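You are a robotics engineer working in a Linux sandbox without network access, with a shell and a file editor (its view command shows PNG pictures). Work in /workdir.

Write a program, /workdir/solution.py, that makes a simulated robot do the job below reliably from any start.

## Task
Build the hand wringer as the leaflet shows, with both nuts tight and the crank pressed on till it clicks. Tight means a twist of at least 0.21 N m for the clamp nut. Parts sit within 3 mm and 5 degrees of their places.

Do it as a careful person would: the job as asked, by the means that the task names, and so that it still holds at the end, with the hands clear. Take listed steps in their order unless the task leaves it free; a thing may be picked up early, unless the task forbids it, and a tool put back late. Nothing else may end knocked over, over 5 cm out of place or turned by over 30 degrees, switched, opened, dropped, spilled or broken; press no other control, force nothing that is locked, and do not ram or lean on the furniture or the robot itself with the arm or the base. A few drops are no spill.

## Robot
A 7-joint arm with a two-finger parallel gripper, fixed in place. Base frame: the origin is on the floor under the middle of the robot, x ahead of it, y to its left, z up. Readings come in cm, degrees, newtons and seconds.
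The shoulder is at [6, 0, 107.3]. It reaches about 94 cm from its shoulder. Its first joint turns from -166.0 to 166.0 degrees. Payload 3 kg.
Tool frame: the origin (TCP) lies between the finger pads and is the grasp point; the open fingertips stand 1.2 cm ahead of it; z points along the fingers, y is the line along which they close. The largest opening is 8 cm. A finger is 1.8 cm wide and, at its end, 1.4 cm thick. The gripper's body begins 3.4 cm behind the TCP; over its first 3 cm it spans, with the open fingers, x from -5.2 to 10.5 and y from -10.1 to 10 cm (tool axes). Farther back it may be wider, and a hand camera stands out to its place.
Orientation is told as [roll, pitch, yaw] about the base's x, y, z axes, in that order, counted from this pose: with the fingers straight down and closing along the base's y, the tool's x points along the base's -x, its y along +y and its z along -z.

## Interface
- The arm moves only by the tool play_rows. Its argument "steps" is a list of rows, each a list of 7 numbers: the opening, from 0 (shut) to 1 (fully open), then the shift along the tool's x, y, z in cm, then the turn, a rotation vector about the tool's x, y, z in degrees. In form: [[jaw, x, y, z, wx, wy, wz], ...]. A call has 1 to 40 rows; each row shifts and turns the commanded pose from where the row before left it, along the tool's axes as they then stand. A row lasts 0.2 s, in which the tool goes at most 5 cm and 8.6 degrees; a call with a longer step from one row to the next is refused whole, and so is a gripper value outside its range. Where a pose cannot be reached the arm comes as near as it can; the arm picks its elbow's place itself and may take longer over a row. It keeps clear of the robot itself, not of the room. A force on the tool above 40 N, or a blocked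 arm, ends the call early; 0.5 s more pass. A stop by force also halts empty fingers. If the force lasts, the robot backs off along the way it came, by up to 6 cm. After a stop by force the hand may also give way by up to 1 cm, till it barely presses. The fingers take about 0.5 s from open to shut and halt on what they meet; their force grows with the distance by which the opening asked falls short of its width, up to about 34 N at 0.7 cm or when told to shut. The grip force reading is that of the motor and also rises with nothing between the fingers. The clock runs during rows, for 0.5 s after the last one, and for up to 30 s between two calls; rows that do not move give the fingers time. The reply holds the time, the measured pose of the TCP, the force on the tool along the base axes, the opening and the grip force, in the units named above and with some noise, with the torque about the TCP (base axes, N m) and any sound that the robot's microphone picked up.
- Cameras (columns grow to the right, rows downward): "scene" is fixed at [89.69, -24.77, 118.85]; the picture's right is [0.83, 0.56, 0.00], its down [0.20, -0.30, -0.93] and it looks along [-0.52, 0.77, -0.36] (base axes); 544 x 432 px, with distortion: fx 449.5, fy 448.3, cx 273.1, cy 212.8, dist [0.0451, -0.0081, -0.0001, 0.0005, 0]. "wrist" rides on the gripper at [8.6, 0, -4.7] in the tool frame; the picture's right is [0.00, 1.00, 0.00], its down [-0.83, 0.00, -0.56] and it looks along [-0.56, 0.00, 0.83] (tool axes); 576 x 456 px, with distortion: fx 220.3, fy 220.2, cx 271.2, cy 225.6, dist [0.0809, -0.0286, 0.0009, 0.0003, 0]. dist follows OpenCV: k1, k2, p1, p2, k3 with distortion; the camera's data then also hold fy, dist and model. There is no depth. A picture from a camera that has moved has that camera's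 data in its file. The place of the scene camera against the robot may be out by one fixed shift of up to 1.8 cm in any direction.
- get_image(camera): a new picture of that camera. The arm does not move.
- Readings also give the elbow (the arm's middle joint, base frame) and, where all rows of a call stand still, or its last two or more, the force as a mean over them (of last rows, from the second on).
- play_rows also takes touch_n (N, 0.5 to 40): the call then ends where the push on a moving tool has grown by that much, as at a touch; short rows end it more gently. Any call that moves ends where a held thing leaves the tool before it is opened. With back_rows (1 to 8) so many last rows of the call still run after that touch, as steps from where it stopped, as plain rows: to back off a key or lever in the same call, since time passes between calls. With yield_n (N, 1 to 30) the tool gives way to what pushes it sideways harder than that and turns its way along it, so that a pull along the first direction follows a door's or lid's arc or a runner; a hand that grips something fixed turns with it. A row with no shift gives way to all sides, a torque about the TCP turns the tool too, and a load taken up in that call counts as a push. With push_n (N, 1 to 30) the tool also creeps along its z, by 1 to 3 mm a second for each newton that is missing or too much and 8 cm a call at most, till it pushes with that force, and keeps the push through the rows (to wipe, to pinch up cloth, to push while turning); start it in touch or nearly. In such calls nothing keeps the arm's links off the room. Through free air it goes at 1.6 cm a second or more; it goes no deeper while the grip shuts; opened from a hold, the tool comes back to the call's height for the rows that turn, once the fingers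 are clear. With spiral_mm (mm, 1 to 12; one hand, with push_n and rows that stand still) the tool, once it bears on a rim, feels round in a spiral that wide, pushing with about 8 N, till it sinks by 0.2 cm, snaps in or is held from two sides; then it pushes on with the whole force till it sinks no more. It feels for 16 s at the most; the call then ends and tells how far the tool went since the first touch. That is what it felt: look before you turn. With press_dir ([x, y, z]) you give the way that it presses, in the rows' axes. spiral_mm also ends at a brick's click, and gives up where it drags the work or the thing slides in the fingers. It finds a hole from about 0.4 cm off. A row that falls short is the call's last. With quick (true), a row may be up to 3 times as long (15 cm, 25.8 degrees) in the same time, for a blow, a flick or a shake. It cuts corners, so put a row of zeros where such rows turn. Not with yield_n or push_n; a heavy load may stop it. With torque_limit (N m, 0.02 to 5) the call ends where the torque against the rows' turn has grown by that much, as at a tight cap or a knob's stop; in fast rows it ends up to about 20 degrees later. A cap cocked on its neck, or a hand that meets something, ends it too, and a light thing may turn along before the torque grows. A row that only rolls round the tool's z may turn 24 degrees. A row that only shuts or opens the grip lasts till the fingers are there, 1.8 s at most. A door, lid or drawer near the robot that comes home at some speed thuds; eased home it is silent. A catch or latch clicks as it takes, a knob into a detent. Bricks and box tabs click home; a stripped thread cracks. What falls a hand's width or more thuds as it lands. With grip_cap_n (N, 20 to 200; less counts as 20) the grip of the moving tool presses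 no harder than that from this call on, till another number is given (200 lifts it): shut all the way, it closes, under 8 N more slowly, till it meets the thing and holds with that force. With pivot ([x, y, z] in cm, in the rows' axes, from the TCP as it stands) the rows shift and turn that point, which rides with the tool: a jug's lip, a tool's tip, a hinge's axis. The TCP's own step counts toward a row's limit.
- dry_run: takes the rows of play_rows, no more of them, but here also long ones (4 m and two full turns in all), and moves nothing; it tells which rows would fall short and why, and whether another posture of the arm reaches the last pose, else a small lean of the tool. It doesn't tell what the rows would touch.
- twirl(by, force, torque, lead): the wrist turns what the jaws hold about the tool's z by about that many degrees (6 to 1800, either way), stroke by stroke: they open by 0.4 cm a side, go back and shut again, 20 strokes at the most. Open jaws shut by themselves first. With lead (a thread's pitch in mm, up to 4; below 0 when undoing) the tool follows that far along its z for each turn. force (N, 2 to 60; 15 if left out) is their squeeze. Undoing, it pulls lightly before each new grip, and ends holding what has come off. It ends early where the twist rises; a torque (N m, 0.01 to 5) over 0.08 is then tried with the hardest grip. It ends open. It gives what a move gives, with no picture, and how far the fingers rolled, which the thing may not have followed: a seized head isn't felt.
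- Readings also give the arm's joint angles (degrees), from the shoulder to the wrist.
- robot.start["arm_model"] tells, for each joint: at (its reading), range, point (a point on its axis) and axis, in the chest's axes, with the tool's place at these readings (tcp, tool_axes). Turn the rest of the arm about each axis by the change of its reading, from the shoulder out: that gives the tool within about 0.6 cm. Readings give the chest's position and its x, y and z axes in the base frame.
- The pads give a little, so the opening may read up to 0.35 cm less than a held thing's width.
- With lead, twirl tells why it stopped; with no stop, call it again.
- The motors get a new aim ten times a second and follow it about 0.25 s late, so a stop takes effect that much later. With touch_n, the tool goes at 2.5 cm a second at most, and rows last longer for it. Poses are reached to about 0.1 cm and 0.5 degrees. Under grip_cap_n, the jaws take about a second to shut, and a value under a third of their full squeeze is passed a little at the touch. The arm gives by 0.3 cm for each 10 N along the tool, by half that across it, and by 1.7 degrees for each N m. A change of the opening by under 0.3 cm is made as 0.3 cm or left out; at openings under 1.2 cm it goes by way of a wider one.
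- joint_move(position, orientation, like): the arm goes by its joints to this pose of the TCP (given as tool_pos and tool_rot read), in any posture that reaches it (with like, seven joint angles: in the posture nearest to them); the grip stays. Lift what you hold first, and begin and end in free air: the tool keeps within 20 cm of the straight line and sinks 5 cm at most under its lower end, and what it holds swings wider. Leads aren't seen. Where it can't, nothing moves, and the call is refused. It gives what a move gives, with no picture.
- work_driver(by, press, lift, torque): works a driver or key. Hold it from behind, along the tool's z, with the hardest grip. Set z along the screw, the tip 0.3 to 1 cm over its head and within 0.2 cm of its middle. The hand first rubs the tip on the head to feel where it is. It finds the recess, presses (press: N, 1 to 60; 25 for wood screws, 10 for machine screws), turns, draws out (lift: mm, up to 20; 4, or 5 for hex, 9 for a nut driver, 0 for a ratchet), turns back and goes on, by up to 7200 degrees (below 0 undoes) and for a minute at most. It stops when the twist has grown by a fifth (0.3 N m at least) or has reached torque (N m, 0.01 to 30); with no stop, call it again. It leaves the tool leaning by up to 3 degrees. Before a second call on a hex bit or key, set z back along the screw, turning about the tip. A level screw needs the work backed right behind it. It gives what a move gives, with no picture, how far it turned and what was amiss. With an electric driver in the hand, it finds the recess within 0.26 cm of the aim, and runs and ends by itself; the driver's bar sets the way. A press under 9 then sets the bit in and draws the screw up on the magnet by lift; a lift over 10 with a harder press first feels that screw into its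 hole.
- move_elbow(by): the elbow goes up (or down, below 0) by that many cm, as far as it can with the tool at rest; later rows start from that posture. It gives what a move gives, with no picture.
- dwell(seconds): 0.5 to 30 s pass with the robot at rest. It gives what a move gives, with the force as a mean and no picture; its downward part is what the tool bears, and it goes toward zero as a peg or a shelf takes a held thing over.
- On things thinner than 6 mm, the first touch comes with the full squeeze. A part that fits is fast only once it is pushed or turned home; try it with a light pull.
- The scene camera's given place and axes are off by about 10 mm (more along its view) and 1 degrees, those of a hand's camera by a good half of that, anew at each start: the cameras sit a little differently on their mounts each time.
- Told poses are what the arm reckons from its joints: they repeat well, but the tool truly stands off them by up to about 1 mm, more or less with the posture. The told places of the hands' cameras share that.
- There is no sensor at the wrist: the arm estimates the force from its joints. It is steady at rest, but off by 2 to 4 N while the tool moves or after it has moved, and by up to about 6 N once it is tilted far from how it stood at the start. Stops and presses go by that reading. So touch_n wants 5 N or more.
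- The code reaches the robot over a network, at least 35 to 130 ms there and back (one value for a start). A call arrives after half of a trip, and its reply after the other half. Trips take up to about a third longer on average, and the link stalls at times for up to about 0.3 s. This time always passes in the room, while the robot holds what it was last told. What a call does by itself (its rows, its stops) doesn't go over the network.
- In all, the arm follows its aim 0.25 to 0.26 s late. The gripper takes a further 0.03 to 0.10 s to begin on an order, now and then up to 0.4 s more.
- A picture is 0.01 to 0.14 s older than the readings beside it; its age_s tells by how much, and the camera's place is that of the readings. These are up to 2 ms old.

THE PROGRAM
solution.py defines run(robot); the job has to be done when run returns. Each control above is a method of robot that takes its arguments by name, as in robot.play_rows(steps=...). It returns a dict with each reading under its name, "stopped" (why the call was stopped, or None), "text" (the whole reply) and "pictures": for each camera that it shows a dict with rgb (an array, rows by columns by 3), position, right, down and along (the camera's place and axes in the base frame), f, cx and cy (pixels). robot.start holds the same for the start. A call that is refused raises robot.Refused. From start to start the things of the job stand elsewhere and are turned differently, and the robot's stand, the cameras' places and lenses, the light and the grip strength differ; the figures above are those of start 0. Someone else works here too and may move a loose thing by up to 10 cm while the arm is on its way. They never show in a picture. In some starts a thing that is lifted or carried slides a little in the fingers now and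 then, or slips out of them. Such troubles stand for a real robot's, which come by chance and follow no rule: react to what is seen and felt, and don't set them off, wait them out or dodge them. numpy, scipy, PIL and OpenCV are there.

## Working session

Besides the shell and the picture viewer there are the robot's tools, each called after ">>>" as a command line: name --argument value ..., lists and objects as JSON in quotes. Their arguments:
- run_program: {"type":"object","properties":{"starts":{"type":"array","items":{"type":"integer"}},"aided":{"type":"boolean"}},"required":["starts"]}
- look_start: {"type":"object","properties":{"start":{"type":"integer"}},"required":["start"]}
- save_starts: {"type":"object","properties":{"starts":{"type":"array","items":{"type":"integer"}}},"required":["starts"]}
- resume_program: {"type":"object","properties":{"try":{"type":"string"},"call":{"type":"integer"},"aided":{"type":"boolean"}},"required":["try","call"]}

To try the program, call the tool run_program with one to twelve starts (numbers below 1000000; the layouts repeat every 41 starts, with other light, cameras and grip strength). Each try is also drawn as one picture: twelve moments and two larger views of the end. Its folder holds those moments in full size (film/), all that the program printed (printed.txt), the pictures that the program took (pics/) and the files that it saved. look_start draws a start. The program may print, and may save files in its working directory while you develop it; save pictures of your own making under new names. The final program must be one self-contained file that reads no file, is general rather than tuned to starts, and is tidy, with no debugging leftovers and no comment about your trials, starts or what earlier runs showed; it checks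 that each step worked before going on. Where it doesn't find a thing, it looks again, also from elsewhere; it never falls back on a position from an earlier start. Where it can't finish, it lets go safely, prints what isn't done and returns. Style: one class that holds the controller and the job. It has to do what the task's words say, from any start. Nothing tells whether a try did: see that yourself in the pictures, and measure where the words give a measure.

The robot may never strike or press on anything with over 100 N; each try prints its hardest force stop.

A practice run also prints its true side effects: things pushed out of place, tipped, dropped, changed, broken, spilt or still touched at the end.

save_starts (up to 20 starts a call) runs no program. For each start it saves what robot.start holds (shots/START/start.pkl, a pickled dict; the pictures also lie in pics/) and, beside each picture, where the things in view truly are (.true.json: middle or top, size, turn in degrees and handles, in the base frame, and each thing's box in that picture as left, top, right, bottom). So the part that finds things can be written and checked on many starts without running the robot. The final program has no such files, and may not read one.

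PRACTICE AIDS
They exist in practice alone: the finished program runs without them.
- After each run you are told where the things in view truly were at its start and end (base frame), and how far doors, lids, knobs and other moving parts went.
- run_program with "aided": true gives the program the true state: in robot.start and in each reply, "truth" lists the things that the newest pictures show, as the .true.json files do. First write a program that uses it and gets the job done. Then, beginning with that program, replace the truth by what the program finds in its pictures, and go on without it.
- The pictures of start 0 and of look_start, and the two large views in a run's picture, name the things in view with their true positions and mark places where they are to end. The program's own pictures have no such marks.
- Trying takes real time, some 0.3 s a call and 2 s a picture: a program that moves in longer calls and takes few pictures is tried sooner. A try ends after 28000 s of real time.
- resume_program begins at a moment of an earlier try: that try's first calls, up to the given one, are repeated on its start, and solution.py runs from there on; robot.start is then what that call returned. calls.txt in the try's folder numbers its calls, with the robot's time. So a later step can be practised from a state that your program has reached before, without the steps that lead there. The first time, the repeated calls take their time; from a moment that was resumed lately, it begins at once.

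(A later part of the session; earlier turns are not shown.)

View /tmp/sheet.png

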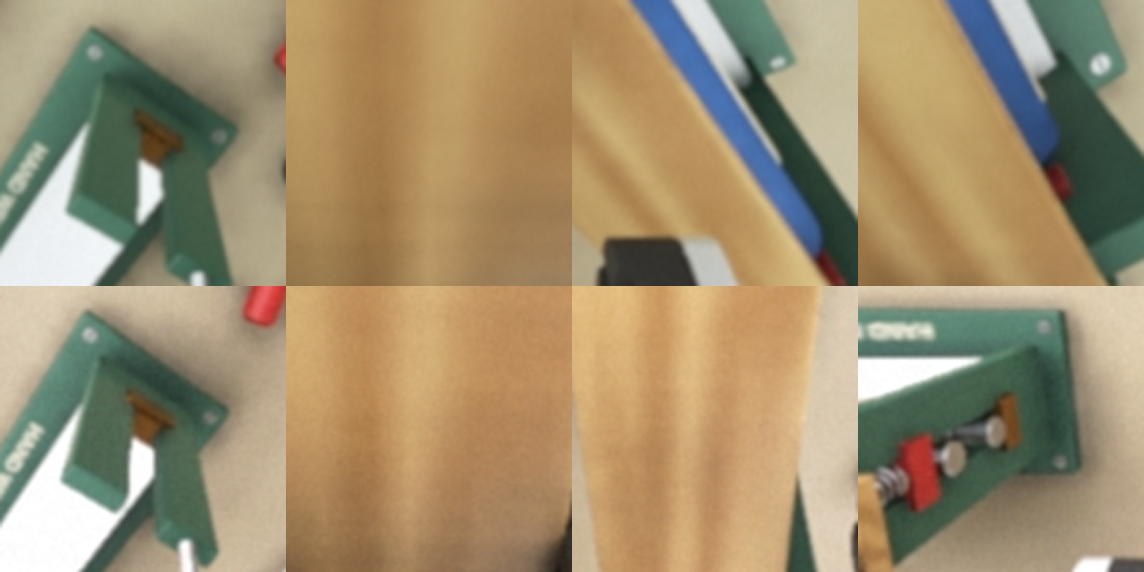

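>>> run_program --starts '[206,207,208,209,210,211]'

```text
start 206: the program ran to its end; ended at 1045 s after 301 calls; force stops 0; side effects: none; picture: runs/044_start206/film.png
truly, at the start (base frame, cm): drive roller middle [39.7, 43.5, 76.7], turned -132.0 degrees; top roller middle [34.8, 39.3, 76.7], turned -132.0 degrees; bronze block middle [20.0, 47.1, 75.1], turned 6.0 degrees; pressure block middle [26.7, 57.8, 75.4], turned 162.0 degrees; pressure spring middle [56.9, 43.9, 75.2], turned -83.0 degrees; bronze block middle [55.2, 30.6, 75.1], turned 146.0 degrees; pressure block middle [45.5, 26.3, 75.4], turned 108.0 degrees; pressure spring middle [56.7, 24.9, 75.2], turned 15.0 degrees; wringer beam middle [20.0, 83.5, 74.6], turned -55.0 degrees; clamp nut middle [68.6, 33.6, 74.8], turned 168.0 degrees; clamp nut middle [61.5, 39.5, 74.8], turned 28.0 degrees; wringer crank middle [31.8, 64.7, 75.0], turned 40.0 degrees; roller rest middle [36.8, 41.5, 74.7], turned -42.0 degrees
truly, at the end (base frame, cm): drive roller middle [46.6, 52.5, 82.4], turned -135.0 degrees; top roller middle [45.9, 53.1, 86.1], turned 45.0 degrees; bronze block middle [38.1, 60.8, 80.5], turned -45.0 degrees; pressure block middle [38.1, 60.9, 88.3], turned -45.0 degrees; pressure spring middle [38.1, 60.9, 89.9], turned 168.0 degrees; bronze block middle [53.7, 45.3, 80.5], turned 135.0 degrees; pressure block middle [53.7, 45.3, 88.3], turned -45.0 degrees; pressure spring middle [53.6, 45.3, 89.9], turned 176.0 degrees; wringer beam middle [46.6, 53.8, 91.9], turned -45.0 degrees; clamp nut middle [55.2, 46.8, 93.3], turned 169.0 degrees; clamp nut middle [39.6, 62.3, 93.3], turned -12.0 degrees; wringer crank middle [57.1, 42.0,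 79.6], turned 46.0 degrees; wringer leaflet middle [61.0, 72.0, 87.3], turned -57.0 degrees
pressure block: the part is not where it lay
The wringer is built.

start 207: the program ran to its end; ended at 1215 s after 358 calls; force stops 0; side effects: none; picture: runs/044_start207/film.png
truly, at the start (base frame, cm): drive roller middle [24.0, 44.4, 76.7], turned -131.0 degrees; top roller middle [19.1, 40.1, 76.7], turned -131.0 degrees; bronze block middle [8.7, 55.3, 75.1], turned 31.0 degrees; pressure block middle [33.1, 67.1, 75.4], turned 62.0 degrees; pressure spring middle [32.2, 26.5, 75.2], turned -48.0 degrees; bronze block middle [16.3, 33.0, 75.1], turned -15.0 degrees; pressure block middle [44.3, 56.4, 75.4], turned -119.0 degrees; pressure spring middle [48.9, 44.4, 75.2], turned 151.0 degrees; wringer beam middle [11.9, 83.2, 74.6], turned -162.0 degrees; clamp nut middle [68.9, 34.7, 74.8], turned -38.0 degrees; clamp nut middle [47.0, 34.0, 74.8], turned 41.0 degrees; wringer crank middle [19.4, 69.1, 75.0], turned 59.0 degrees; roller rest middle [21.1, 42.4, 74.7], turned -41.0 degrees
truly, at the end (base frame, cm): drive roller middle [32.5, 52.5, 82.4], turned -135.0 degrees; top roller middle [31.8, 53.0, 86.1], turned 45.0 degrees; bronze block middle [24.0, 60.8, 80.5], turned 135.0 degrees; pressure block middle [39.6, 45.3, 88.3], turned -45.0 degrees; pressure spring middle [39.5, 45.2, 89.9], turned 94.0 degrees; bronze block middle [39.6, 45.2, 80.5], turned 135.0 degrees; pressure block middle [24.0, 60.8, 88.3], turned 135.0 degrees; pressure spring middle [23.9, 60.8, 89.9], turned -16.0 degrees; wringer beam middle [32.6, 53.7, 91.9], turned -45.0 degrees; clamp nut middle [41.1, 46.7, 93.3], turned -32.0 degrees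; clamp nut middle [25.5, 62.3, 93.3], turned 47.0 degrees; wringer crank middle [43.0, 42.0, 79.6], turned -138.0 degrees; wringer leaflet middle [49.8, 76.0, 87.3], turned -39.0 degrees
pressure block: stopped in row 26: the held thing left the tool; the commanded pose is now the measured one
The wringer is built.

start 208: the program ran to its end; ended at 1446 s after 467 calls; force stops 0; side effects: none; picture: runs/044_start208/film.png
truly, at the start (base frame, cm): drive roller middle [49.3, 7.0, 76.7], turned 175.0 degrees; top roller middle [43.0, 8.5, 76.7], turned 175.0 degrees; bronze block middle [36.4, 30.3, 75.1], turned -159.0 degrees; pressure block middle [50.3, 26.0, 75.4], turned 16.0 degrees; pressure spring middle [72.7, 17.7, 75.2], turned -72.0 degrees; bronze block middle [41.0, -8.3, 75.1], turned -14.0 degrees; pressure block middle [58.6, -12.8, 75.4], turned 154.0 degrees; pressure spring middle [57.9, -7.4, 75.2], turned 55.0 degrees; wringer beam middle [45.8, 43.9, 74.6], turned 80.0 degrees; clamp nut middle [72.0, 6.7, 74.8], turned 95.0 degrees; clamp nut middle [70.3, 1.0, 74.8], turned 142.0 degrees; wringer crank middle [67.5, 32.5, 75.0], turned -32.0 degrees
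truly, at the end (base frame, cm): drive roller middle [60.1, 9.0, 82.4], turned 180.0 degrees; top roller middle [59.9, 10.1, 86.1], turned 0.0 degrees; pressure block middle [60.0, 21.0, 88.4], turned 90.0 degrees; bronze block middle [60.0, -1.1, 80.5], turned -90.0 degrees; pressure block middle [60.0, -1.0, 88.3], turned -90.0 degrees; pressure spring middle [60.0, -1.0, 89.9], turned -68.0 degrees; wringer beam middle [60.9, 10.1, 91.9], turned -90.0 degrees; clamp nut middle [62.1, 21.0, 93.3], turned -178.0 degrees; clamp nut middle [62.1, -1.0, 93.3], turned -179.0 degrees; wringer crank middle [60.0, -5.8, 79.6], turned 179.0 degrees; wringer leaflet middle [87.3, 8.8, 87.3], turned -84.0 degrees
nut: the part is not where it lay
nut: the part is not where it lay
The wringer is built.

start 209: the program ran to its end; ended at 1441 s after 449 calls; force stops 0; side effects: none; picture: runs/044_start209/film.png
truly, at the start (base frame, cm): drive roller middle [62.4, 8.0, 76.7], turned 169.0 degrees; top roller middle [56.2, 10.0, 76.7], turned 169.0 degrees; bronze block middle [69.5, 33.2, 75.1], turned 116.0 degrees; pressure block middle [55.7, 39.9, 75.4], turned 16.0 degrees; pressure spring middle [80.1, -5.6, 75.2], turned -109.0 degrees; bronze block middle [54.9, -8.2, 75.1], turned -162.0 degrees; pressure block middle [56.2, -13.3, 75.4], turned -60.0 degrees; pressure spring middle [70.8, -3.2, 75.2], turned 164.0 degrees; wringer beam middle [74.1, 46.6, 74.6], turned -172.0 degrees; clamp nut middle [85.8, -6.9, 74.8], turned -56.0 degrees; clamp nut middle [87.9, 19.6, 74.8], turned -79.0 degrees; wringer crank middle [83.5, 32.5, 75.0], turned -32.0 degrees
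truly, at the end (base frame, cm): drive roller middle [75.1, 14.1, 82.4], turned 180.0 degrees; top roller middle [75.0, 15.0, 86.1], turned 0.0 degrees; bronze block middle [75.0, 26.0, 80.5], turned 90.0 degrees; pressure block middle [75.0, 26.0, 88.3], turned -90.0 degrees; pressure spring middle [75.0, 3.9, 89.9], turned -74.0 degrees; bronze block middle [75.0, 3.9, 80.5], turned 90.0 degrees; pressure block middle [75.0, 4.0, 88.3], turned 90.0 degrees; pressure spring middle [75.0, 26.0, 89.9], turned -107.0 degrees; wringer beam middle [76.0, 15.1, 91.9], turned -90.0 degrees; clamp nut middle [77.1, 26.0, 93.3], turned 32.0 degrees; clamp nut middle [77.1, 4.0, 93.3], turned -72.0 degrees; wringer crank middle [75.1, -0.7, 79.6], turned 1.0 degrees
bronze block: the grip missed
crank: something is in the way
The wringer is built.

start 210: the program ran to its end; ended at 995 s after 305 calls; force stops 0; side effects: none; picture: runs/044_start210/film.png
truly, at the start (base frame, cm): drive roller middle [24.9, 32.7, 76.7], turned -134.0 degrees; top roller middle [19.8, 28.7, 76.7], turned -134.0 degrees; bronze block middle [11.7, 43.2, 75.1], turned 171.0 degrees; pressure block middle [3.0, 45.6, 75.4], turned 119.0 degrees; pressure spring middle [56.4, 32.1, 75.2], turned 12.0 degrees; bronze block middle [38.2, 21.2, 75.1], turned -74.0 degrees; pressure block middle [49.9, 39.3, 75.4], turned 81.0 degrees; pressure spring middle [61.5, 22.2, 75.2], turned -37.0 degrees; wringer beam middle [1.2, 60.1, 74.6], turned 147.0 degrees; clamp nut middle [71.7, 39.3, 74.8], turned -69.0 degrees; clamp nut middle [59.1, 18.0, 74.8], turned -49.0 degrees; wringer crank middle [23.8, 65.9, 75.0], turned 84.0 degrees; roller rest middle [21.9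, 30.9, 74.7], turned -44.0 degrees
truly, at the end (base frame, cm): drive roller middle [32.4, 45.4, 82.4], turned -135.0 degrees; top roller middle [31.8, 45.9, 86.1], turned 45.0 degrees; bronze block middle [24.0, 53.8, 80.5], turned 135.0 degrees; pressure block middle [24.0, 53.7, 88.3], turned -45.0 degrees; pressure spring middle [24.1, 53.7, 89.9], turned 163.0 degrees; bronze block middle [39.5, 38.2, 80.5], turned 135.0 degrees; pressure block middle [39.6, 38.2, 88.3], turned -45.0 degrees; pressure spring middle [39.7, 38.1, 89.9], turned 118.0 degrees; wringer beam middle [32.6, 46.6, 91.9], turned -45.0 degrees; clamp nut middle [25.5, 55.2, 93.3], turned -73.0 degrees; clamp nut middle [41.1, 39.7, 93.3], turned -34.0 degrees; wringer crank middle [42.9, 34.9, 79.6], turned 46.0 degrees; wringer leaflet middle [53.4, 62.9, 87.3], turned -44.0 degrees
The wringer is built.

start 211: the program ran to its end; ended at 196 s after 26 calls; force stops 0; side effects: none; picture: runs/044_start211/film.png
truly, at the start (base frame, cm): drive roller middle [29.5, 30.5, 76.7], turned -134.0 degrees; top roller middle [24.4, 26.5, 76.7], turned -134.0 degrees; bronze block middle [25.3, 16.4, 75.1], turned 50.0 degrees; pressure block middle [17.8, 51.1, 75.4], turned -61.0 degrees; pressure spring middle [51.9, 39.4, 75.2], turned -87.0 degrees; bronze block middle [48.8, 18.5, 75.1], turned -140.0 degrees; pressure block middle [61.3, 29.4, 75.4], turned 33.0 degrees; pressure spring middle [36.5, 30.8, 75.2], turned -112.0 degrees; wringer beam middle [8.8, 58.8, 74.6], turned 53.0 degrees; clamp nut middle [55.5, 23.8, 74.8], turned -80.0 degrees; clamp nut middle [60.6, 17.0, 74.8], turned -46.0 degrees; wringer crank middle [25.7, 54.6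, 75.0], turned 43.0 degrees
truly, at the end (base frame, cm): drive roller middle [29.5, 30.5, 76.7], turned -134.0 degrees; top roller middle [24.4, 26.5, 76.7], turned -134.0 degrees; bronze block middle [25.3, 16.4, 75.1], turned 50.0 degrees; pressure block middle [17.8, 51.1, 75.4], turned -61.0 degrees; pressure spring middle [51.9, 39.4, 75.2], turned -87.0 degrees; bronze block middle [48.8, 18.5, 75.1], turned -140.0 degrees; pressure block middle [61.3, 29.4, 75.4], turned 33.0 degrees; pressure spring middle [36.5, 30.8, 75.2], turned -112.0 degrees; wringer beam middle [8.8, 58.8, 74.6], turned 53.0 degrees; clamp nut middle [55.5, 23.8, 74.8], turned -80.0 degrees; clamp nut middle [60.6, 17.0, 74.8], turned -46.0 degrees; wringer crank middle [25.7, 54.6, 75.0], turned 43.0 degrees; roller rest middle [26.5, 28.7, 74.7], turned -44.0 degrees
bronze block: the arm fell short
bronze block: the arm fell short
bronze block: the arm fell short
bronze block: the arm fell short
bronze block: the arm fell short
Stopped: gave up on the bronze block. Not fitted: bronze block, bronze block, drive roller, top roller, pressure block, pressure block, spring, spring, beam, nut, nut, crank.
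```

```bash
cd /workdir; md5sum solution.py; cat runs/044_start211/printed.txt; cat runs/044_start211/calls.txt | cut -c1-260; ls runs/044_start208 runs/044_start208/film runs/044_start208/pics | head -80
```

```text
e4b26fb38e6afe832e92e1ddd988cb88  solution.py
bronze block: the arm fell short
bronze block: the arm fell short
bronze block: the arm fell short
bronze block: the arm fell short
bronze block: the arm fell short
Stopped: gave up on the bronze block. Not fitted: bronze block, bronze block, drive roller, top roller, pressure block, pressure block, spring, spring, beam, nut, nut, crank.
1 0.8 s play_rows
2 5.7 s play_rows
3 5.8 s get_image
4 9.9 s play_rows
5 10.0 s get_image
6 12.0 s play_rows
7 14.2 s joint_move
8 16.0 s play_rows
9 16.0 s get_image
10 20.4 s play_rows
11 20.4 s get_image
12 24.0 s play_rows
13 24.1 s get_image
14 27.1 s play_rows
15 27.2 s get_image
16 59.1 s play_rows
17 61.7 s joint_move
18 66.1 s joint_move
19 70.5 s play_rows
20 71.5 s play_rows
21 72.2 s play_rows
22 103.0 s play_rows
23 133.8 s play_rows
24 164.5 s play_rows
25 195.2 s play_rows
26 196.1 s play_rows
runs/044_start208:
calls.txt
film
film.png
pics
printed.txt
solution.py

runs/044_start208/film:
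00_0s.png
01_76s.png
02_109s.png
03_176s.png
04_221s.png
05_310s.png
06_389s.png
07_537s.png
08_681s.png
09_1014s.png
10_1257s.png
11_1446s.png

runs/044_start208/pics:
000_scene.json
000_scene.png
000_wrist.json
000_wrist.png
002_wrist.json
002_wrist.png
005_wrist.json
005_wrist.png
007_wrist.json
007_wrist.png
010_wrist.json
010_wrist.png
012_wrist.json
012_wrist.png
015_wrist.json
015_wrist.png
018_wrist.json
018_wrist.png
024_wrist.json
024_wrist.png
027_wrist.json
027_wrist.png
034_wrist.json
034_wrist.png
039_wrist.json
039_wrist.png
042_wrist.json
042_wrist.png
048_wrist.json
048_wrist.png
051_wrist.json
051_wrist.png
058_wrist.json
058_wrist.png
061_wrist.json
061_wrist.png
063_wrist.json
063_wrist.png
066_wrist.json
066_wrist.png
072_wrist.json
072_wrist.png
074_wrist.json
074_wrist.png
084_wrist.json
084_wrist.png
087_wrist.json
087_wrist.png
089_wrist.json
089_wrist.png
095_wrist.json
095_wrist.png
098_wrist.json
098_wrist.png
110_wrist.json
110_wrist.png
112_wrist.json
```

```bash
cd /workdir; cat src/p3_arm.py
```

```text
class WringerJob:
    """The controller and the job. A step that does not work out raises RuntimeError."""

    def __init__(self, robot):
        self.robot = robot
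        self.troubles = (RuntimeError, ValueError, robot.Refused)
        self.arm = robot.start["arm_model"]
        self.chest = np.array(robot.start["chest position"], float)
        self.shoulder = self.chest + self.arm["point"][0]
        points, axes = np.array(self.arm["point"], float), unit(np.array(self.arm["axis"], float))
        self.hinges = np.dstack([np.c_[points, np.ones(7)], np.c_[axes, np.zeros(7)]])
        self.twists = np.array([np.r_[np.c_[np.cross(np.eye(3), a), np.cross(p, a)], np.zeros((1, 4))]
                                for p, a in zip(points, axes)])
        self.flange = pose(self.arm["tcp"], np.array(self.arm["tool_axes"]).T)
        self.limits = np.array(self.arm["range"], float)
        self.limits[0] = self.limits[0].clip(-SWIVEL, SWIVEL)
        self.jaw = 8.0
        self.mount = np.eye(4)
        self.table, self.table_tone = TABLE, None
        self.frame, self.things = None, []
        self.held, self.in_hand, self.way_back = None, None, None
        self.awkward, self.inspections, self.clicked = [], [], False
        self.cloud, self.ground = cloud_of(()), None
        self.random = np.random.default_rng(0)
        self.sync(robot.start)

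    # ------------------------------------------------------------ the arm's geometry

    def forward(self, joints):
        """The tool's pose, and a point and the axis of each joint, at these joint angles."""
        angles = np.radians(np.subtract(joints, self.arm["at"]))[:, None, None]
        links = [pose(self.chest)]
        for T in np.eye(4) + np.sin(angles) * self.twists + (1 - np.cos(angles)) * (self.twists @ self.twists):
            links.append(links[-1] @ T)
        points, axes = (np.array(links[:7])[:, :3] @ self.hinges).transpose(2, 0, 1)
        return links[7] @ self.flange, points, axes

    def follow(self, joints, T, margin=4, elbow_fixed=False):
        """The joint angles that the arm takes from `joints` to reach T, or None near its limits."""
        q = np.array(joints, float)
        for _ in range(25):
            tool, points, axes = self.forward(q)
            error = np.concatenate([T[:3, 3] - tool[:3, 3], 0.4 * turn_of(T[:3, :3] @ tool[:3, :3].T)])
            if np.linalg.norm(error) < 0.05:
                low, high = self.limits.T
                return q if (q > low + margin).all() and (q < high - margin).all() and q[3] > 28 + margin else None
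            slopes = np.vstack([np.radians(cross(axes.T, (tool[:3, 3] - points).T)), 0.4 * axes.T])
            slopes[:, 2] *= not elbow_fixed
            change = np.linalg.solve(slopes.T @ slopes + 1e-4 * np.eye(7), slopes.T @ error)
            q += change * min(1, 25 / np.abs(change).max())
        return None

    def posture(self, T, elbow=0):
        """Joint angles with the elbow on top, swung by about that angle, that reach T well, or None."""
        c = self.polar(T)
        if np.linalg.norm(apply(T, (0, 0, -20.7)) - self.shoulder) > 81:
            return None
        return self.follow([c[0] - 0.7 * elbow, c[1] - 35, elbow, 170 - 1.1 * c[1], 0, 60, -c[5]], T, 6, True)

    def polar(self, T):
        """A pose as bearing from the shoulder, radius, height, lean (two angles) and twist."""
        way = T[:3, 3] - self.shoulder
        R = turn((0, 0, -bearing(way))) @ T[:3, :3] @ DOWN
        tilt = unit(np.cross((0, 0, 1), R[:, 2])) * np.degrees(np.arccos(np.clip(R[2, 2], -1, 1)))
        twist = wrap(turn_of(turn(-tilt) @ R)[2], -135)
        return np.array([bearing(way), np.hypot(way[0], way[1]), T[2, 3], tilt[0], tilt[1], twist])

    def swing(self, start, goal):
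        """Poses from start to goal round the shoulder, the wrist turning the way that it can."""
        a, b = self.polar(start), self.polar(goal)
        n = 2 + int(max(apart(start, goal)[0] / 2.5, np.abs(b - a)[3:].max() / 8))
        return [shift(*self.shoulder[:2]) @ spin(z=c[0])
                @ pose((c[1], 0, c[2]), turn((c[3], c[4], 0)) @ turn((0, 0, c[5])) @ DOWN)
                for c in np.linspace(a, b, n)]

    def raised(self, T, height, inward):
        rise = max(0, height - T[2, 3])
        return shift(*(rise * inward * unit(self.shoulder[:2] - T[:2, 3])), rise) @ T

    # ------------------------------------------------------------ keeping clear

    def map_room(self, without=None):
        """Notes where everything stands, for the checks that follow."""
        things = [t for t in self.things if t.seen and t is not without and t is not self.held]
        self.cloud = cloud_of(tuple((t.name, tuple(t.pose.flat)) for t in things))

    def gap(self, solids):
        """The least room, beyond their margins, between the solids and the table or anything on it."""
        margins = np.array([MARGINS.get(s.paint, 0) for s in solids])
        middles = np.array([s.pose[:3, 3] for s in solids])
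        sizes = np.linalg.norm([s.half for s in solids], axis=1) + margins
        least = min([3.0] + [lowest(solids[i]) - self.table - margins[i]
                             for i in np.flatnonzero(middles[:, 2] - sizes < self.table + 3)])
        bounds = self.cloud.query(middles, distance_upper_bound=sizes.max() + 3)[0] - sizes
        for i in np.argsort(bounds):
            if bounds[i] < least:
                near = self.cloud.data[self.cloud.query_ball_point(middles[i], sizes[i] + least, return_sorted=False)]
                least = depth_outside(solids[i], near).min(initial=least + margins[i]) - margins[i]
        return least

    def body(self, joints, on_tool=()):
        """The solids of the hand and the arm, with more that are given in the tool's axes."""
        tool, points, axes = self.forward(joints)
        solids = placed(tool, [*PALM, *on_tool])
        for axis, link in ((axes[4], FOREARM), (axes[6], WRIST)):
            solids += placed(pose(points[5], np.array([cross(axes[5], axis), axes[5], axis]).T), link)
        return solids

    def arm_gap(self, joints, jaw, load=()):
        return self.gap(self.body(joints, [*fingers(jaw), *load]))

    def trace(self, joints, path, jaw, load=(), spare=0.0, slack=0.0):
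        """The joint angles at the path's end, or None if the arm can't follow it and keep clear.

        Away from the path's ends it keeps `spare` more room; `slack` is what may be missing anywhere."""
        marks = np.r_[0, np.cumsum([max(d, a / 6) for d, a in map(apart, path, path[1:])])]
        for T, mark in zip(path[1:], marks[1:]):
            joints = self.follow(joints, T, 4 - 8 * slack)
            wanted = np.clip(0.15 * min(mark, marks[-1] - mark) - 0.3, 0, spare) - slack
            if joints is None or self.arm_gap(joints, jaw, load) < wanted:
                return None
        return joints

    def way_up(self, joints, start, jaw, load=(), slack=0.0):
        """A path between the pose and where nothing stands, clear both ways, and the joint angles on top; or None."""
        for first, inward in product((0, 9, 18), (0, 0.35, 0.7, -0.45)):
            corner = shift(z=first) @ start
            path = straight(start, corner) + straight(corner, self.raised(corner, self.table + OPEN_AIR, inward))
            end = self.trace(joints, path, jaw, load, 0.8, slack) if inward or not first else None
            if end is not None and self.trace(end, path[::-1], jaw, load, slack=slack + 0.2) is not None:
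                return path, end
        return None

    # ------------------------------------------------------------ moving

    def read(self, reply):
        axes = Rotation.from_euler("xyz", reply["tool_rot"], degrees=True).as_matrix() @ DOWN
        self.reply, self.tool, self.width = reply, pose(reply["tool_pos"], axes), reply["width"]
        self.joints = np.array(reply["joint angles"], float)
        self.clicked |= any(word in str(reply.get("heard")) for word in ("snap", "click"))

    def sync(self, reply):
        """Reads a reply after which the arm aims at where it stands."""
        self.read(reply)
        self.aim = self.tool

    def play(self, poses, **options):
        """Runs one row per pose; tells why the arm stopped early, or None."""
        for i in range(0, len(poses), 40):
            rows = []
            for T in poses[i:i + 40]:
                step, self.aim = inverse(self.aim) @ T, T
                rows.append([float(v) for v in (self.jaw / 8, *step[:3, 3], *turn_of(step))])
            self.read(self.robot.play_rows(steps=rows, **options))
            distance, angle = apart(self.aim, self.tool)
            stopped = self.reply["stopped"] or (distance > 1.5 and "the arm fell short") or None
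            strayed = stopped or distance > 0.4 or angle > 1.5 or set(options) - {"touch_n"}
            self.aim = self.tool if strayed else blend(self.aim, self.tool, 0.15)
            if stopped:
                return stopped
        return None

    @staticmethod
    def paced(path, speed):
        """Rows' poses along a path of close poses: at most `speed` cm a row, easing in and out."""
        marks = np.r_[0, np.cumsum([max(d / speed, a / min(8, 4 * speed), 1e-6)
                                    for d, a in map(apart, path, path[1:])])]
        if marks[-1] < 1e-3:
            return []
        n = int(np.ceil(marks[-1])) + (2 if marks[-1] > 1.5 and speed > 0.5 else 0)
        weights = np.minimum(1, np.minimum(np.arange(n) + 0.5, n - 0.5 - np.arange(n)) / (2 if speed > 0.5 else 0.5))
        at = np.interp(np.cumsum(weights) / weights.sum() * marks[-1], marks, np.arange(len(path)))
        index = np.minimum(at.astype(int), len(path) - 2)
        return [blend(path[i], path[i + 1], a - i) for i, a in zip(index, at)]

    def line(self, goal, speed=1.5):
        """Goes straight through free air."""
        self.go([self.aim, goal], speed=speed)

    def feel(self, goal, speed=0.3, force=6):
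        """Goes straight and slowly; tells whether it touched something on the way."""
        start, way = self.aim, (goal - self.aim)[:3, 3]
        stopped = self.play(self.paced([start, goal], speed), touch_n=force)
        if stopped and "as much as was asked" not in stopped:
            raise RuntimeError(stopped)
        if stopped:
            self.aim = blend(start, goal, (self.tool - start)[:3, 3] @ way / (way @ way))
        return bool(stopped)

    def set_jaw(self, opening):
        self.jaw = float(np.clip(opening, 0, 8))
        self.play([self.aim] * 3)

    def go(self, *paths, speed=2.4):
        stopped = self.play([T for path in paths for T in self.paced(path, speed)])
        if stopped:
            raise RuntimeError(stopped)

    def load(self):
        return placed(self.in_hand, SHAPES[self.held.name]) if self.held else []

    def any_way_up(self, joints, start):
        """A way up with what the hand holds now, with less room if need be; or None."""
        jaw = self.width if self.held else self.jaw
        return next(filter(None, (self.way_up(joints, start, jaw, self.load(), slack) for slack in SLACKS)), None)

    def rise(self):
        """Goes up to where nothing stands; where the map shows no clear way, it feels its way."""
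        self.map_room()
        way = self.any_way_up(self.joints, self.aim)
        if way:
            self.go(way[0])
        elif self.feel(self.raised(self.aim, self.table + OPEN_AIR, 0.35), 0.5, 8):
            raise RuntimeError("something is in the way")

    def low_ways(self, goal):
        """Ways on which a small part stays just over the table, round the frame's front, till it is by the goal."""
        start, end = (apply(inverse(self.frame), T[:3, 3]) for T in (self.aim, goal))
        beside = end * (3, 0, 0) if end[2] > POST_TOP else end
        cos, sin = np.cos(np.radians(np.arange(15, 180, 30))), np.sin(np.radians(np.arange(15, 180, 30)))
        for room, height in product((13, 15, 17, 20), start[2] + np.array([0, 3])):
            ring = np.c_[CHEEK * np.sign(cos) + room * cos, -room * sin, height + 0 * sin]
            i, k = (np.linalg.norm(ring - point, axis=1).argmin() for point in (start, beside))
            spots = apply(self.frame, ring[np.linspace(i, k, max(2, abs(k - i) + 1)).astype(int)])
            stops = [pose(spots[0], self.aim[:3, :3])] + [pose(spot, goal[:3, :3]) for spot in spots[1:]]
            first, last = self.raised(self.aim, spots[0, 2], 0), self.raised(stops[-1], goal[2, 3], 0)
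            yield [straight(self.aim, first) + straight(first, stops[0]), sum(map(self.swing, stops, stops[1:]), []),
                   straight(stops[-1], last), straight(last, goal)]

    def direct_ways(self, goal):
        """Ways up, across and down to the goal, the lowest first."""
        low = max(self.aim[2, 3], goal[2, 3])
        for height, inward in product(np.arange(low, max(low + 1, self.table + OPEN_AIR), 4), (0, 0.35, 0.7)):
            a, b = self.raised(self.aim, height, inward), self.raised(goal, height, inward)
            yield [straight(self.aim, a), self.swing(a, b), straight(b, goal)]

    def travel(self, goal, like, then=None):
        """Goes to the goal by the lowest clear way, in a posture that can go straight on to `then`.

        Where no low way gives such a posture, it goes high up and changes to the posture `like` there."""
        self.map_room()
        jaw, load = self.width if self.held else self.jaw, self.load()
        keep_low = self.held and SIZES[self.held.name] < 10 and self.aim[2, 3] < self.table + 12
        for ways in (self.low_ways(goal) if keep_low else (), self.direct_ways(goal)):
            for legs in ways:
                end = self.trace(self.joints, sum(legs, []), max(jaw, self.width), load, 2.0, 0.05)
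                if end is not None:
                    onward = then is None or self.trace(end, straight(goal, then), jaw) is not None
                    if onward and (self.held or abs(end[2] - like[2]) < 35) and self.way_up(end, goal, jaw, load):
                        return self.go(*legs)
                    break
        back = self.any_way_up(like, goal)
        if not back:
            raise RuntimeError("no clear way")
        self.rise()
        self.change_posture(back[1])
        if self.trace(self.joints, back[0][::-1], jaw, load, slack=0.5) is None:
            raise RuntimeError("the arm did not take the posture")
        return self.go(back[0][::-1])

    def change_posture(self, joints):
        """Goes to these joint angles, by way of a high pose if the direct way is tight."""
        if min(self.arm_gap(q, self.width, self.load()) for q in np.linspace(self.joints, joints, 15)) < 2.9:
            high = shift(*self.shoulder[:2]) @ spin(z=self.polar(self.aim)[0]) @ pose((48, 0, self.table + 55), DOWN)
            self.go_by_joints(self.posture(high))
        self.go_by_joints(joints)

    def go_by_joints(self, joints, splits=3):
        """Where the robot refuses to go in one move, it goes in halves."""
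        T = self.forward(joints)[0]
        angles = Rotation.from_matrix(T[:3, :3] @ DOWN).as_euler("xyz", degrees=True)
        try:
            self.sync(self.robot.joint_move(position=T[:3, 3].tolist(), orientation=angles.tolist(),
                                            like=joints.tolist()))
        except self.robot.Refused:
            if not splits:
                raise
            self.go_by_joints((self.joints + joints) / 2, splits - 1)
            self.go_by_joints(joints, splits - 1)
        if self.reply["stopped"]:
            raise RuntimeError(self.reply["stopped"])
```

```bash
cd /workdir; cat src/p5_grasps.py
```

```text
    # ------------------------------------------------------------ choosing grips

    @staticmethod
    def pinches(part):
        """The pinches that the part offers from above: each with the part's pose and the upright tool's."""
        stances = [part.pose @ twin for twin in KINDS[part.name].twins]
        upmost = max(stance[2, 2] for stance in stances)
        for stance, pinch, sign in product(stances, KINDS[part.name].pinches, SIDES):
            closing = sign * stance[:3, pinch.axis]
            repeated = sign < 0 and pinch.axis == 0 and len(stances) > 9
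            if abs(closing[2]) < 0.45 and stance[2, 2] > upmost - 0.6 and not repeated:
                across = unit(np.cross(closing, (0, 0, -1)))
                yield pinch, stance, pose(apply(stance, pinch.point), np.c_[across, closing, np.cross(across, closing)])

    def grip_at(self, pinch, stance, upright, tilt, aside=0.0, higher=0.0, roll=0.0, yaw=0.0):
        """A grip that leans by `tilt`. Off centre or askew, it counts on the jaws to drag the part into line."""
        square = upright @ spin(y=tilt) @ shift(z=-pinch.back)
        tool = upright @ spin(z=yaw) @ spin(x=roll) @ spin(y=tilt) @ shift(0, aside, -pinch.back)
        span = round(pinch.width + 2 * abs(aside) + 0.03 * (abs(yaw) + abs(roll)), 1)
        tips = min(map(lowest, placed(tool, fingers(min(8, span + 2)))))
        lift = max(higher, self.table + 0.22 - tips)
        cost = lean(square) / 7 + abs(pinch.point[0]) / 3 + abs(self.polar(tool)[5] - 45) / 200
        cost += 2 * abs(aside) + 3 * higher + abs(roll) / 3 + abs(yaw) / 6
        return SimpleNamespace(tool=shift(z=lift) @ tool, in_hand=inverse(shift(z=lift) @ square) @ stance,
                               width=pinch.width, span=span, lift=lift, cost=cost, elbows=ELBOWS)

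    def grips(self, part):
        """Square grips on the part's pinches."""
        grips = (self.grip_at(*pinch, tilt) for pinch in self.pinches(part) for tilt in range(-49, 50, 7))
        return [grip for grip in grips if grip.lift < 0.7]

    def climb(self, rated, choices, bounds):
        """A random search: the best that `rated` gives for any of the choices, with settings within the bounds."""
        def trial(choice, settings):
            result = rated(choice, settings)
            result.choice, result.settings = choice, settings
            return result

        low, high = np.array(bounds).T
        pool = foremost([trial(choice, self.random.uniform(low, high)) for choice in islice(cycle(choices), 4000)], 24)
        for spread in np.geomspace(0.1, 0.015, 200):
            trials = [trial(best.choice, self.random.normal(best.settings, spread * (high - low)).clip(low, high))
                      for best in pool]
            pool = [foremost(pair)[0] for pair in zip(pool, trials)]
        return foremost(pool, len(pool))

    def rough_grips(self, part):
        """Grips off centre and askew for a part in a tight corner."""
        top = apply(part.pose, skin(SHAPES[part.name][:1], 0.5))[:, 2].max()
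        self.map_room()

        def rated(pinch, settings):
            grip = self.grip_at(*pinch, *settings[:5])
            grip.elbows, grip.rating = settings[5:], -9
            joints = self.posture(grip.tool, settings[5])
            if joints is not None and grip.span < 7.3:
                jaws = placed(grip.tool, fingers(grip.span + 0.7))
                bite = top - max(lowest(s) for s in jaws if s.paint == "pad")
                room = min(0.5, self.gap(self.body(joints)), 0.4 + self.gap(jaws), 3 * bite - 1.5)
                grip.rating = room - 0.02 * grip.cost - abs(settings[5]) / 1000
                grip.cost += 10 * (0.5 - room)
            return grip

        bounds = [(-58, 58), (-2.3, 2.3), (0, 0.7), (-20, 20), (-42, 42), (-90, 90)]
        return self.climb(rated, self.pinches(part), bounds)

    def roominess(self, point):
        """In how many of its stances the hand gets to the point."""
        tools = (pose(point, turn((0, 0, yaw)) @ turn((0, tilt, 0)) @ DOWN)
                 for yaw, tilt in product(range(0, 360, 15), (-25, 0, 25)))
        postures = (self.posture(T, elbow) for T, elbow in product(tools, (0, 50, -50)))
        return sum(joints is not None and self.arm_gap(joints, 4) > -0.5 for joints in postures)

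    def strokes(self, part, way):
        """Strokes in which a finger of the open hand pushes the part that way, those with most room first."""
        top = apply(part.pose, SKINS[part.name])[:, 2].max() - self.table
        behind = part.pose[:3, 3] - (SIZES[part.name] + 1.1) * way

        def rated(side, settings):
            *tilt, twist, height, elbow = settings
            start = pose(behind, turn((*tilt, 0)) @ turn((0, 0, twist)) @ DOWN) @ shift(0, 4.7 * side, -0.4)
            tips = [lowest(s) for s in placed(start, fingers(8)) if s.paint == "pad"]
            start = shift(z=self.table + height - min(tips)) @ start
            end = shift(*SHOVE * way) @ start
            first = self.posture(start, elbow)
            last = None if first is None else self.follow(first, end, 6)
            room = -9 if last is None else min(0.7, self.arm_gap(first, 8), self.arm_gap(last, 8))
            too_high = max(0, height + tips[side > 0] - min(tips) - 0.6 * top)
            return SimpleNamespace(start=start, end=end, elbows=[elbow], rating=room - too_high - lean(start) / 300)

        self.map_room(without=part)
        return self.climb(rated, SIDES, [(-55, 55), (-55, 55), (-180, 180), (0.3, 1.4), (-80, 80)])

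    def plan_shove(self, part):
        """A stroke that brings a small part toward where there is more room, and its posture; or None."""
        self.map_room(without=part)
        ways = [turn((0, 0, heading))[:, 0] for heading in range(0, 360, 24)]
        ways = [way for way in ways
                if self.gap(placed(shift(*SHOVE * way + (0, 0, 0.5)) @ part.pose, SHAPES[part.name])) > 0.3]
        ways.sort(key=lambda way: -sum(self.roominess(part.pose[:3, 3] + k * SHOVE * way) for k in (1, 1.7)))
        for stroke in chain.from_iterable(self.strokes(part, way) for way in ways[:6]):
            self.map_room()
            reached = stroke.rating > -0.3 and self.reach(stroke.start, 8, HOVER, elbows=stroke.elbows)
            self.map_room(without=part)
            path = straight(shift(*HOVER) @ stroke.start, stroke.start) + straight(stroke.start, stroke.end)
            joints = self.trace(reached[0], path, 8) if reached else None
            if joints is not None and self.way_up(joints, stroke.end, 8):
                return stroke, reached[0]
        return None

    def reach(self, T, jaw, lead_in, load=(), elbows=ELBOWS):
        """A posture `lead_in` off T that has a way up with the load and from which the tool goes straight to T.

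        Gives its joint angles and a cost for a swung elbow and tight room, or None."""
        if self.gap(placed(T, PALM + fingers(jaw))) < 0:
            return None
        before = shift(*lead_in) @ T
        for elbow in elbows:
            joints = self.posture(T, elbow)
            if joints is not None and self.arm_gap(joints, jaw) >= 0:
                joints = self.trace(joints, straight(T, before), jaw)
                if joints is not None and self.way_up(joints, before, jaw, load):
                    return joints, abs(elbow) / 20 + 2 * max(0, 1 - self.gap(placed(T, PALM)))
        return None

    def plan_pick(self, part, grips, plan):
        """The best of the grips for which `plan` finds a way to set the part down, or None."""
        best, reached = None, {}
        for grip in sorted(grips, key=lambda grip: grip.cost):
            if best and grip.cost > best.total - best.put.cost - 0.5:
                break
            key = grip.tool.round(2).tobytes()
            if sum(apart(T, grip.tool)[0] < 1.2 and abs(T[:3, 1] @ grip.tool[:3, 1]) > 0.87
                   for T in part.failed_grips) > 1:
                continue
            if key not in reached:
                self.map_room()
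                load = placed(grip.in_hand, SHAPES[part.name])
                jaws = np.minimum(8, grip.span + np.array([2, 1.3, 0.7])).round(1)
                ways = ((jaw, self.reach(grip.tool, jaw, HOVER, load, grip.elbows)) for jaw in jaws)
                reached[key] = next(((jaw, *way) for jaw, way in ways if way), None)
            if reached[key]:
                self.map_room(without=part)
                grip.jaw, grip.joints, cost = reached[key]
                grip.plan, grip.put = plan, plan(grip.in_hand, grip.width)
                if grip.put:
                    grip.total = grip.cost + cost + grip.put.cost + (grip.span + 2 - grip.jaw) / 2
                    best = grip if not best or grip.total < best.total else best
        return best

    def release_pose(self, name, seat, in_hand, width):
        """The tool's pose at which it lets the part go: at the seat, or as deep in the slot as it gets."""
        tool = seat @ inverse(in_hand)
        if tool[2, 2] > -np.cos(np.radians(KINDS[name].lean)):
            return None
        top = 0 if name == "crank" else KINDS[name].entered - 0.3
        best = None
        for rise in np.linspace(top, 0, 1 + int(top / 0.1)):
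            if self.gap(placed(shift(z=rise) @ tool, PALM + fingers(width + 0.8))) < 0:
                break
            best = shift(z=rise) @ tool
        return best

    def plan_seating(self, name, seat, in_hand, width):
        """How to bring the part, held like this, to its seat; None if that can't be done."""
        turns = {"nut": [spin(z=a) for a in range(0, 360, 30)],
                 "crank": [spin(x=a) for a in (0, 180)]}.get(name, SAME)
        seats = sorted((seat @ way for way in turns), key=lambda T: abs(self.polar(T @ inverse(in_hand))[5] - 20))
        for seat in seats:
            release = self.release_pose(name, seat, in_hand, width)
            if release is not None:
                bottom = min(map(lowest, placed(release @ in_hand, SHAPES[name])))
                lead_in = 4 * seat[:3, 0] if name == "crank" else (0, 0, self.table + STUD_TOP + 0.7 - bottom)
                reached = self.reach(release, width + 0.8, lead_in, placed(in_hand, SHAPES[name]))
                if reached:
                    cost = reached[1] + lean(release) / 10 + abs(self.polar(release)[5] - 20) / 100
                    cost += 3 * (name == "beam" and in_hand[0, 3] > -4)
                    return SimpleNamespace(goal=seat, release=release, before=shift(*lead_in) @ release,
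                                           joints=reached[0], cost=cost, in_hand=in_hand)
        return None

    def open_spots(self, part):
        """Places on the table with room all round, within the ground that the kit covered."""
        self.map_room(without=part)
        size, ticks = SIZES[part.name], np.arange(-44, 45, 2.0)
        spots = apply(self.frame, [(x, y, 0) for x in ticks for y in ticks])[:, :2]
        inside = np.array([cv2.pointPolygonTest(self.ground, tuple(spot), True) for spot in spots])
        spots = spots[inside > min(size, 4) - 2]
        points = self.cloud.data
        high, low = (cKDTree(points[points[:, 2] > self.table + z, :2]).query(spots)[0] for z in (5, -1))
        way = spots - self.shoulder[:2]
        radius, ahead = np.linalg.norm(way, axis=1), np.linalg.norm(self.frame[:2, 3] - self.shoulder[:2])
        toward_edge = (self.frame[:2, 3] - spots) @ self.frame[:2, 1]
        shortfalls = (14 - high, 2 * (size + 5 - low), radius - ahead, np.abs(radius - 53) - 11, (toward_edge - 8) / 3)
        cost = np.maximum(0, shortfalls).sum(0) + 0.03 * np.linalg.norm(spots - part.pose[:2, 3], axis=1)
        chosen = []
        for i in np.argsort(cost):
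            if low[i] > min(size, 4) + 1.5 and all(np.linalg.norm(spots[i] - spot) > 5 for spot in chosen):
                chosen.append(spots[i])
        return chosen[:5]

    def table_release(self, name, stance, in_hand, width):
        """The tool's pose over the origin from which the part drops into the stance, and how far short it is.

        Where the hand would meet the table, it lets go a little higher, or before the turn is complete."""
        for short in (0, 7, -7, 13, -13):
            tool = stance @ inverse(in_hand) @ spin(y=short) @ in_hand
            tool = pose((0, 0, 0), tool[:3, :3]) @ inverse(in_hand)
            rest = self.table - min(map(lowest, placed(tool @ in_hand, SHAPES[name])))
            hand = placed(tool, PALM + fingers(width + 1))
            clear = self.table + 0.03 - min(lowest(s) - MARGINS[s.paint] for s in hand)
            if tool[2, 2] < -np.cos(np.radians(54)) and clear < rest + 0.5:
                return shift(z=max(rest, clear)) @ tool, abs(short) / 7 + 4 * max(0, clear - rest)
        return None, None

    def plan_setting_down(self, name, spots, stance, in_hand, width):
        """How to set the part down in that stance on one of the spots; None if that can't be done."""
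        tool, cost = self.table_release(name, stance, in_hand, width)
        yaws = (0, 180, 30, -30, 210, 150, 60, -60, 90, -90) if cost is not None else ()
        for (rank, spot), yaw in product(enumerate(spots), yaws):
            place = shift(*spot) @ spin(z=bearing(self.frame[:3, 0]) + yaw)
            goal, release = place @ pose(axes=stance[:3, :3]), place @ tool
            goal[2, 3] = self.table - min(map(lowest, placed(goal, SHAPES[name])))
            free = self.gap(placed(shift(z=1) @ goal, SHAPES[name])) > 0.9
            reached = free and self.reach(release, width + 1, HOVER, placed(in_hand, SHAPES[name]), ELBOWS[:3])
            if reached and reached[1] < 3.2:
                return SimpleNamespace(goal=goal, release=release, before=shift(*HOVER) @ release, joints=reached[0],
                                       cost=cost + reached[1] + rank + lean(release) / 20, in_hand=in_hand)
        return None

    def ways_down(self, part):
        """Plans for setting the part down on an open spot, those that leave it most upright first."""
        spots = self.open_spots(part)
        stances = [stance for way in RESTING[part.name] for stance in (way, inverse(way))]
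        stances = {(stance[:3, :3].round(2) + 0).tobytes(): stance for stance in stances}
        return [partial(self.plan_setting_down, part.name, spots, stance) for stance in stances.values()]

    def plan_move(self, part, grips):
        """A grip with which the part gets to an open spot, as upright as it can be made in one go."""
        return next(filter(None, (self.plan_pick(part, grips, plan) for plan in self.ways_down(part))), None)

    def plan_fitting(self, part, side):
        """A grip with which the part gets to its seat in one go, or None."""
        plan = partial(self.plan_seating, part.name, self.seat_of(part.name, side))
        return self.plan_pick(part, self.grips(part), plan)

    def seat_of(self, name, side):
        x, y, z = KINDS[name].seat
        return self.frame @ shift(side * x, y, z)
```

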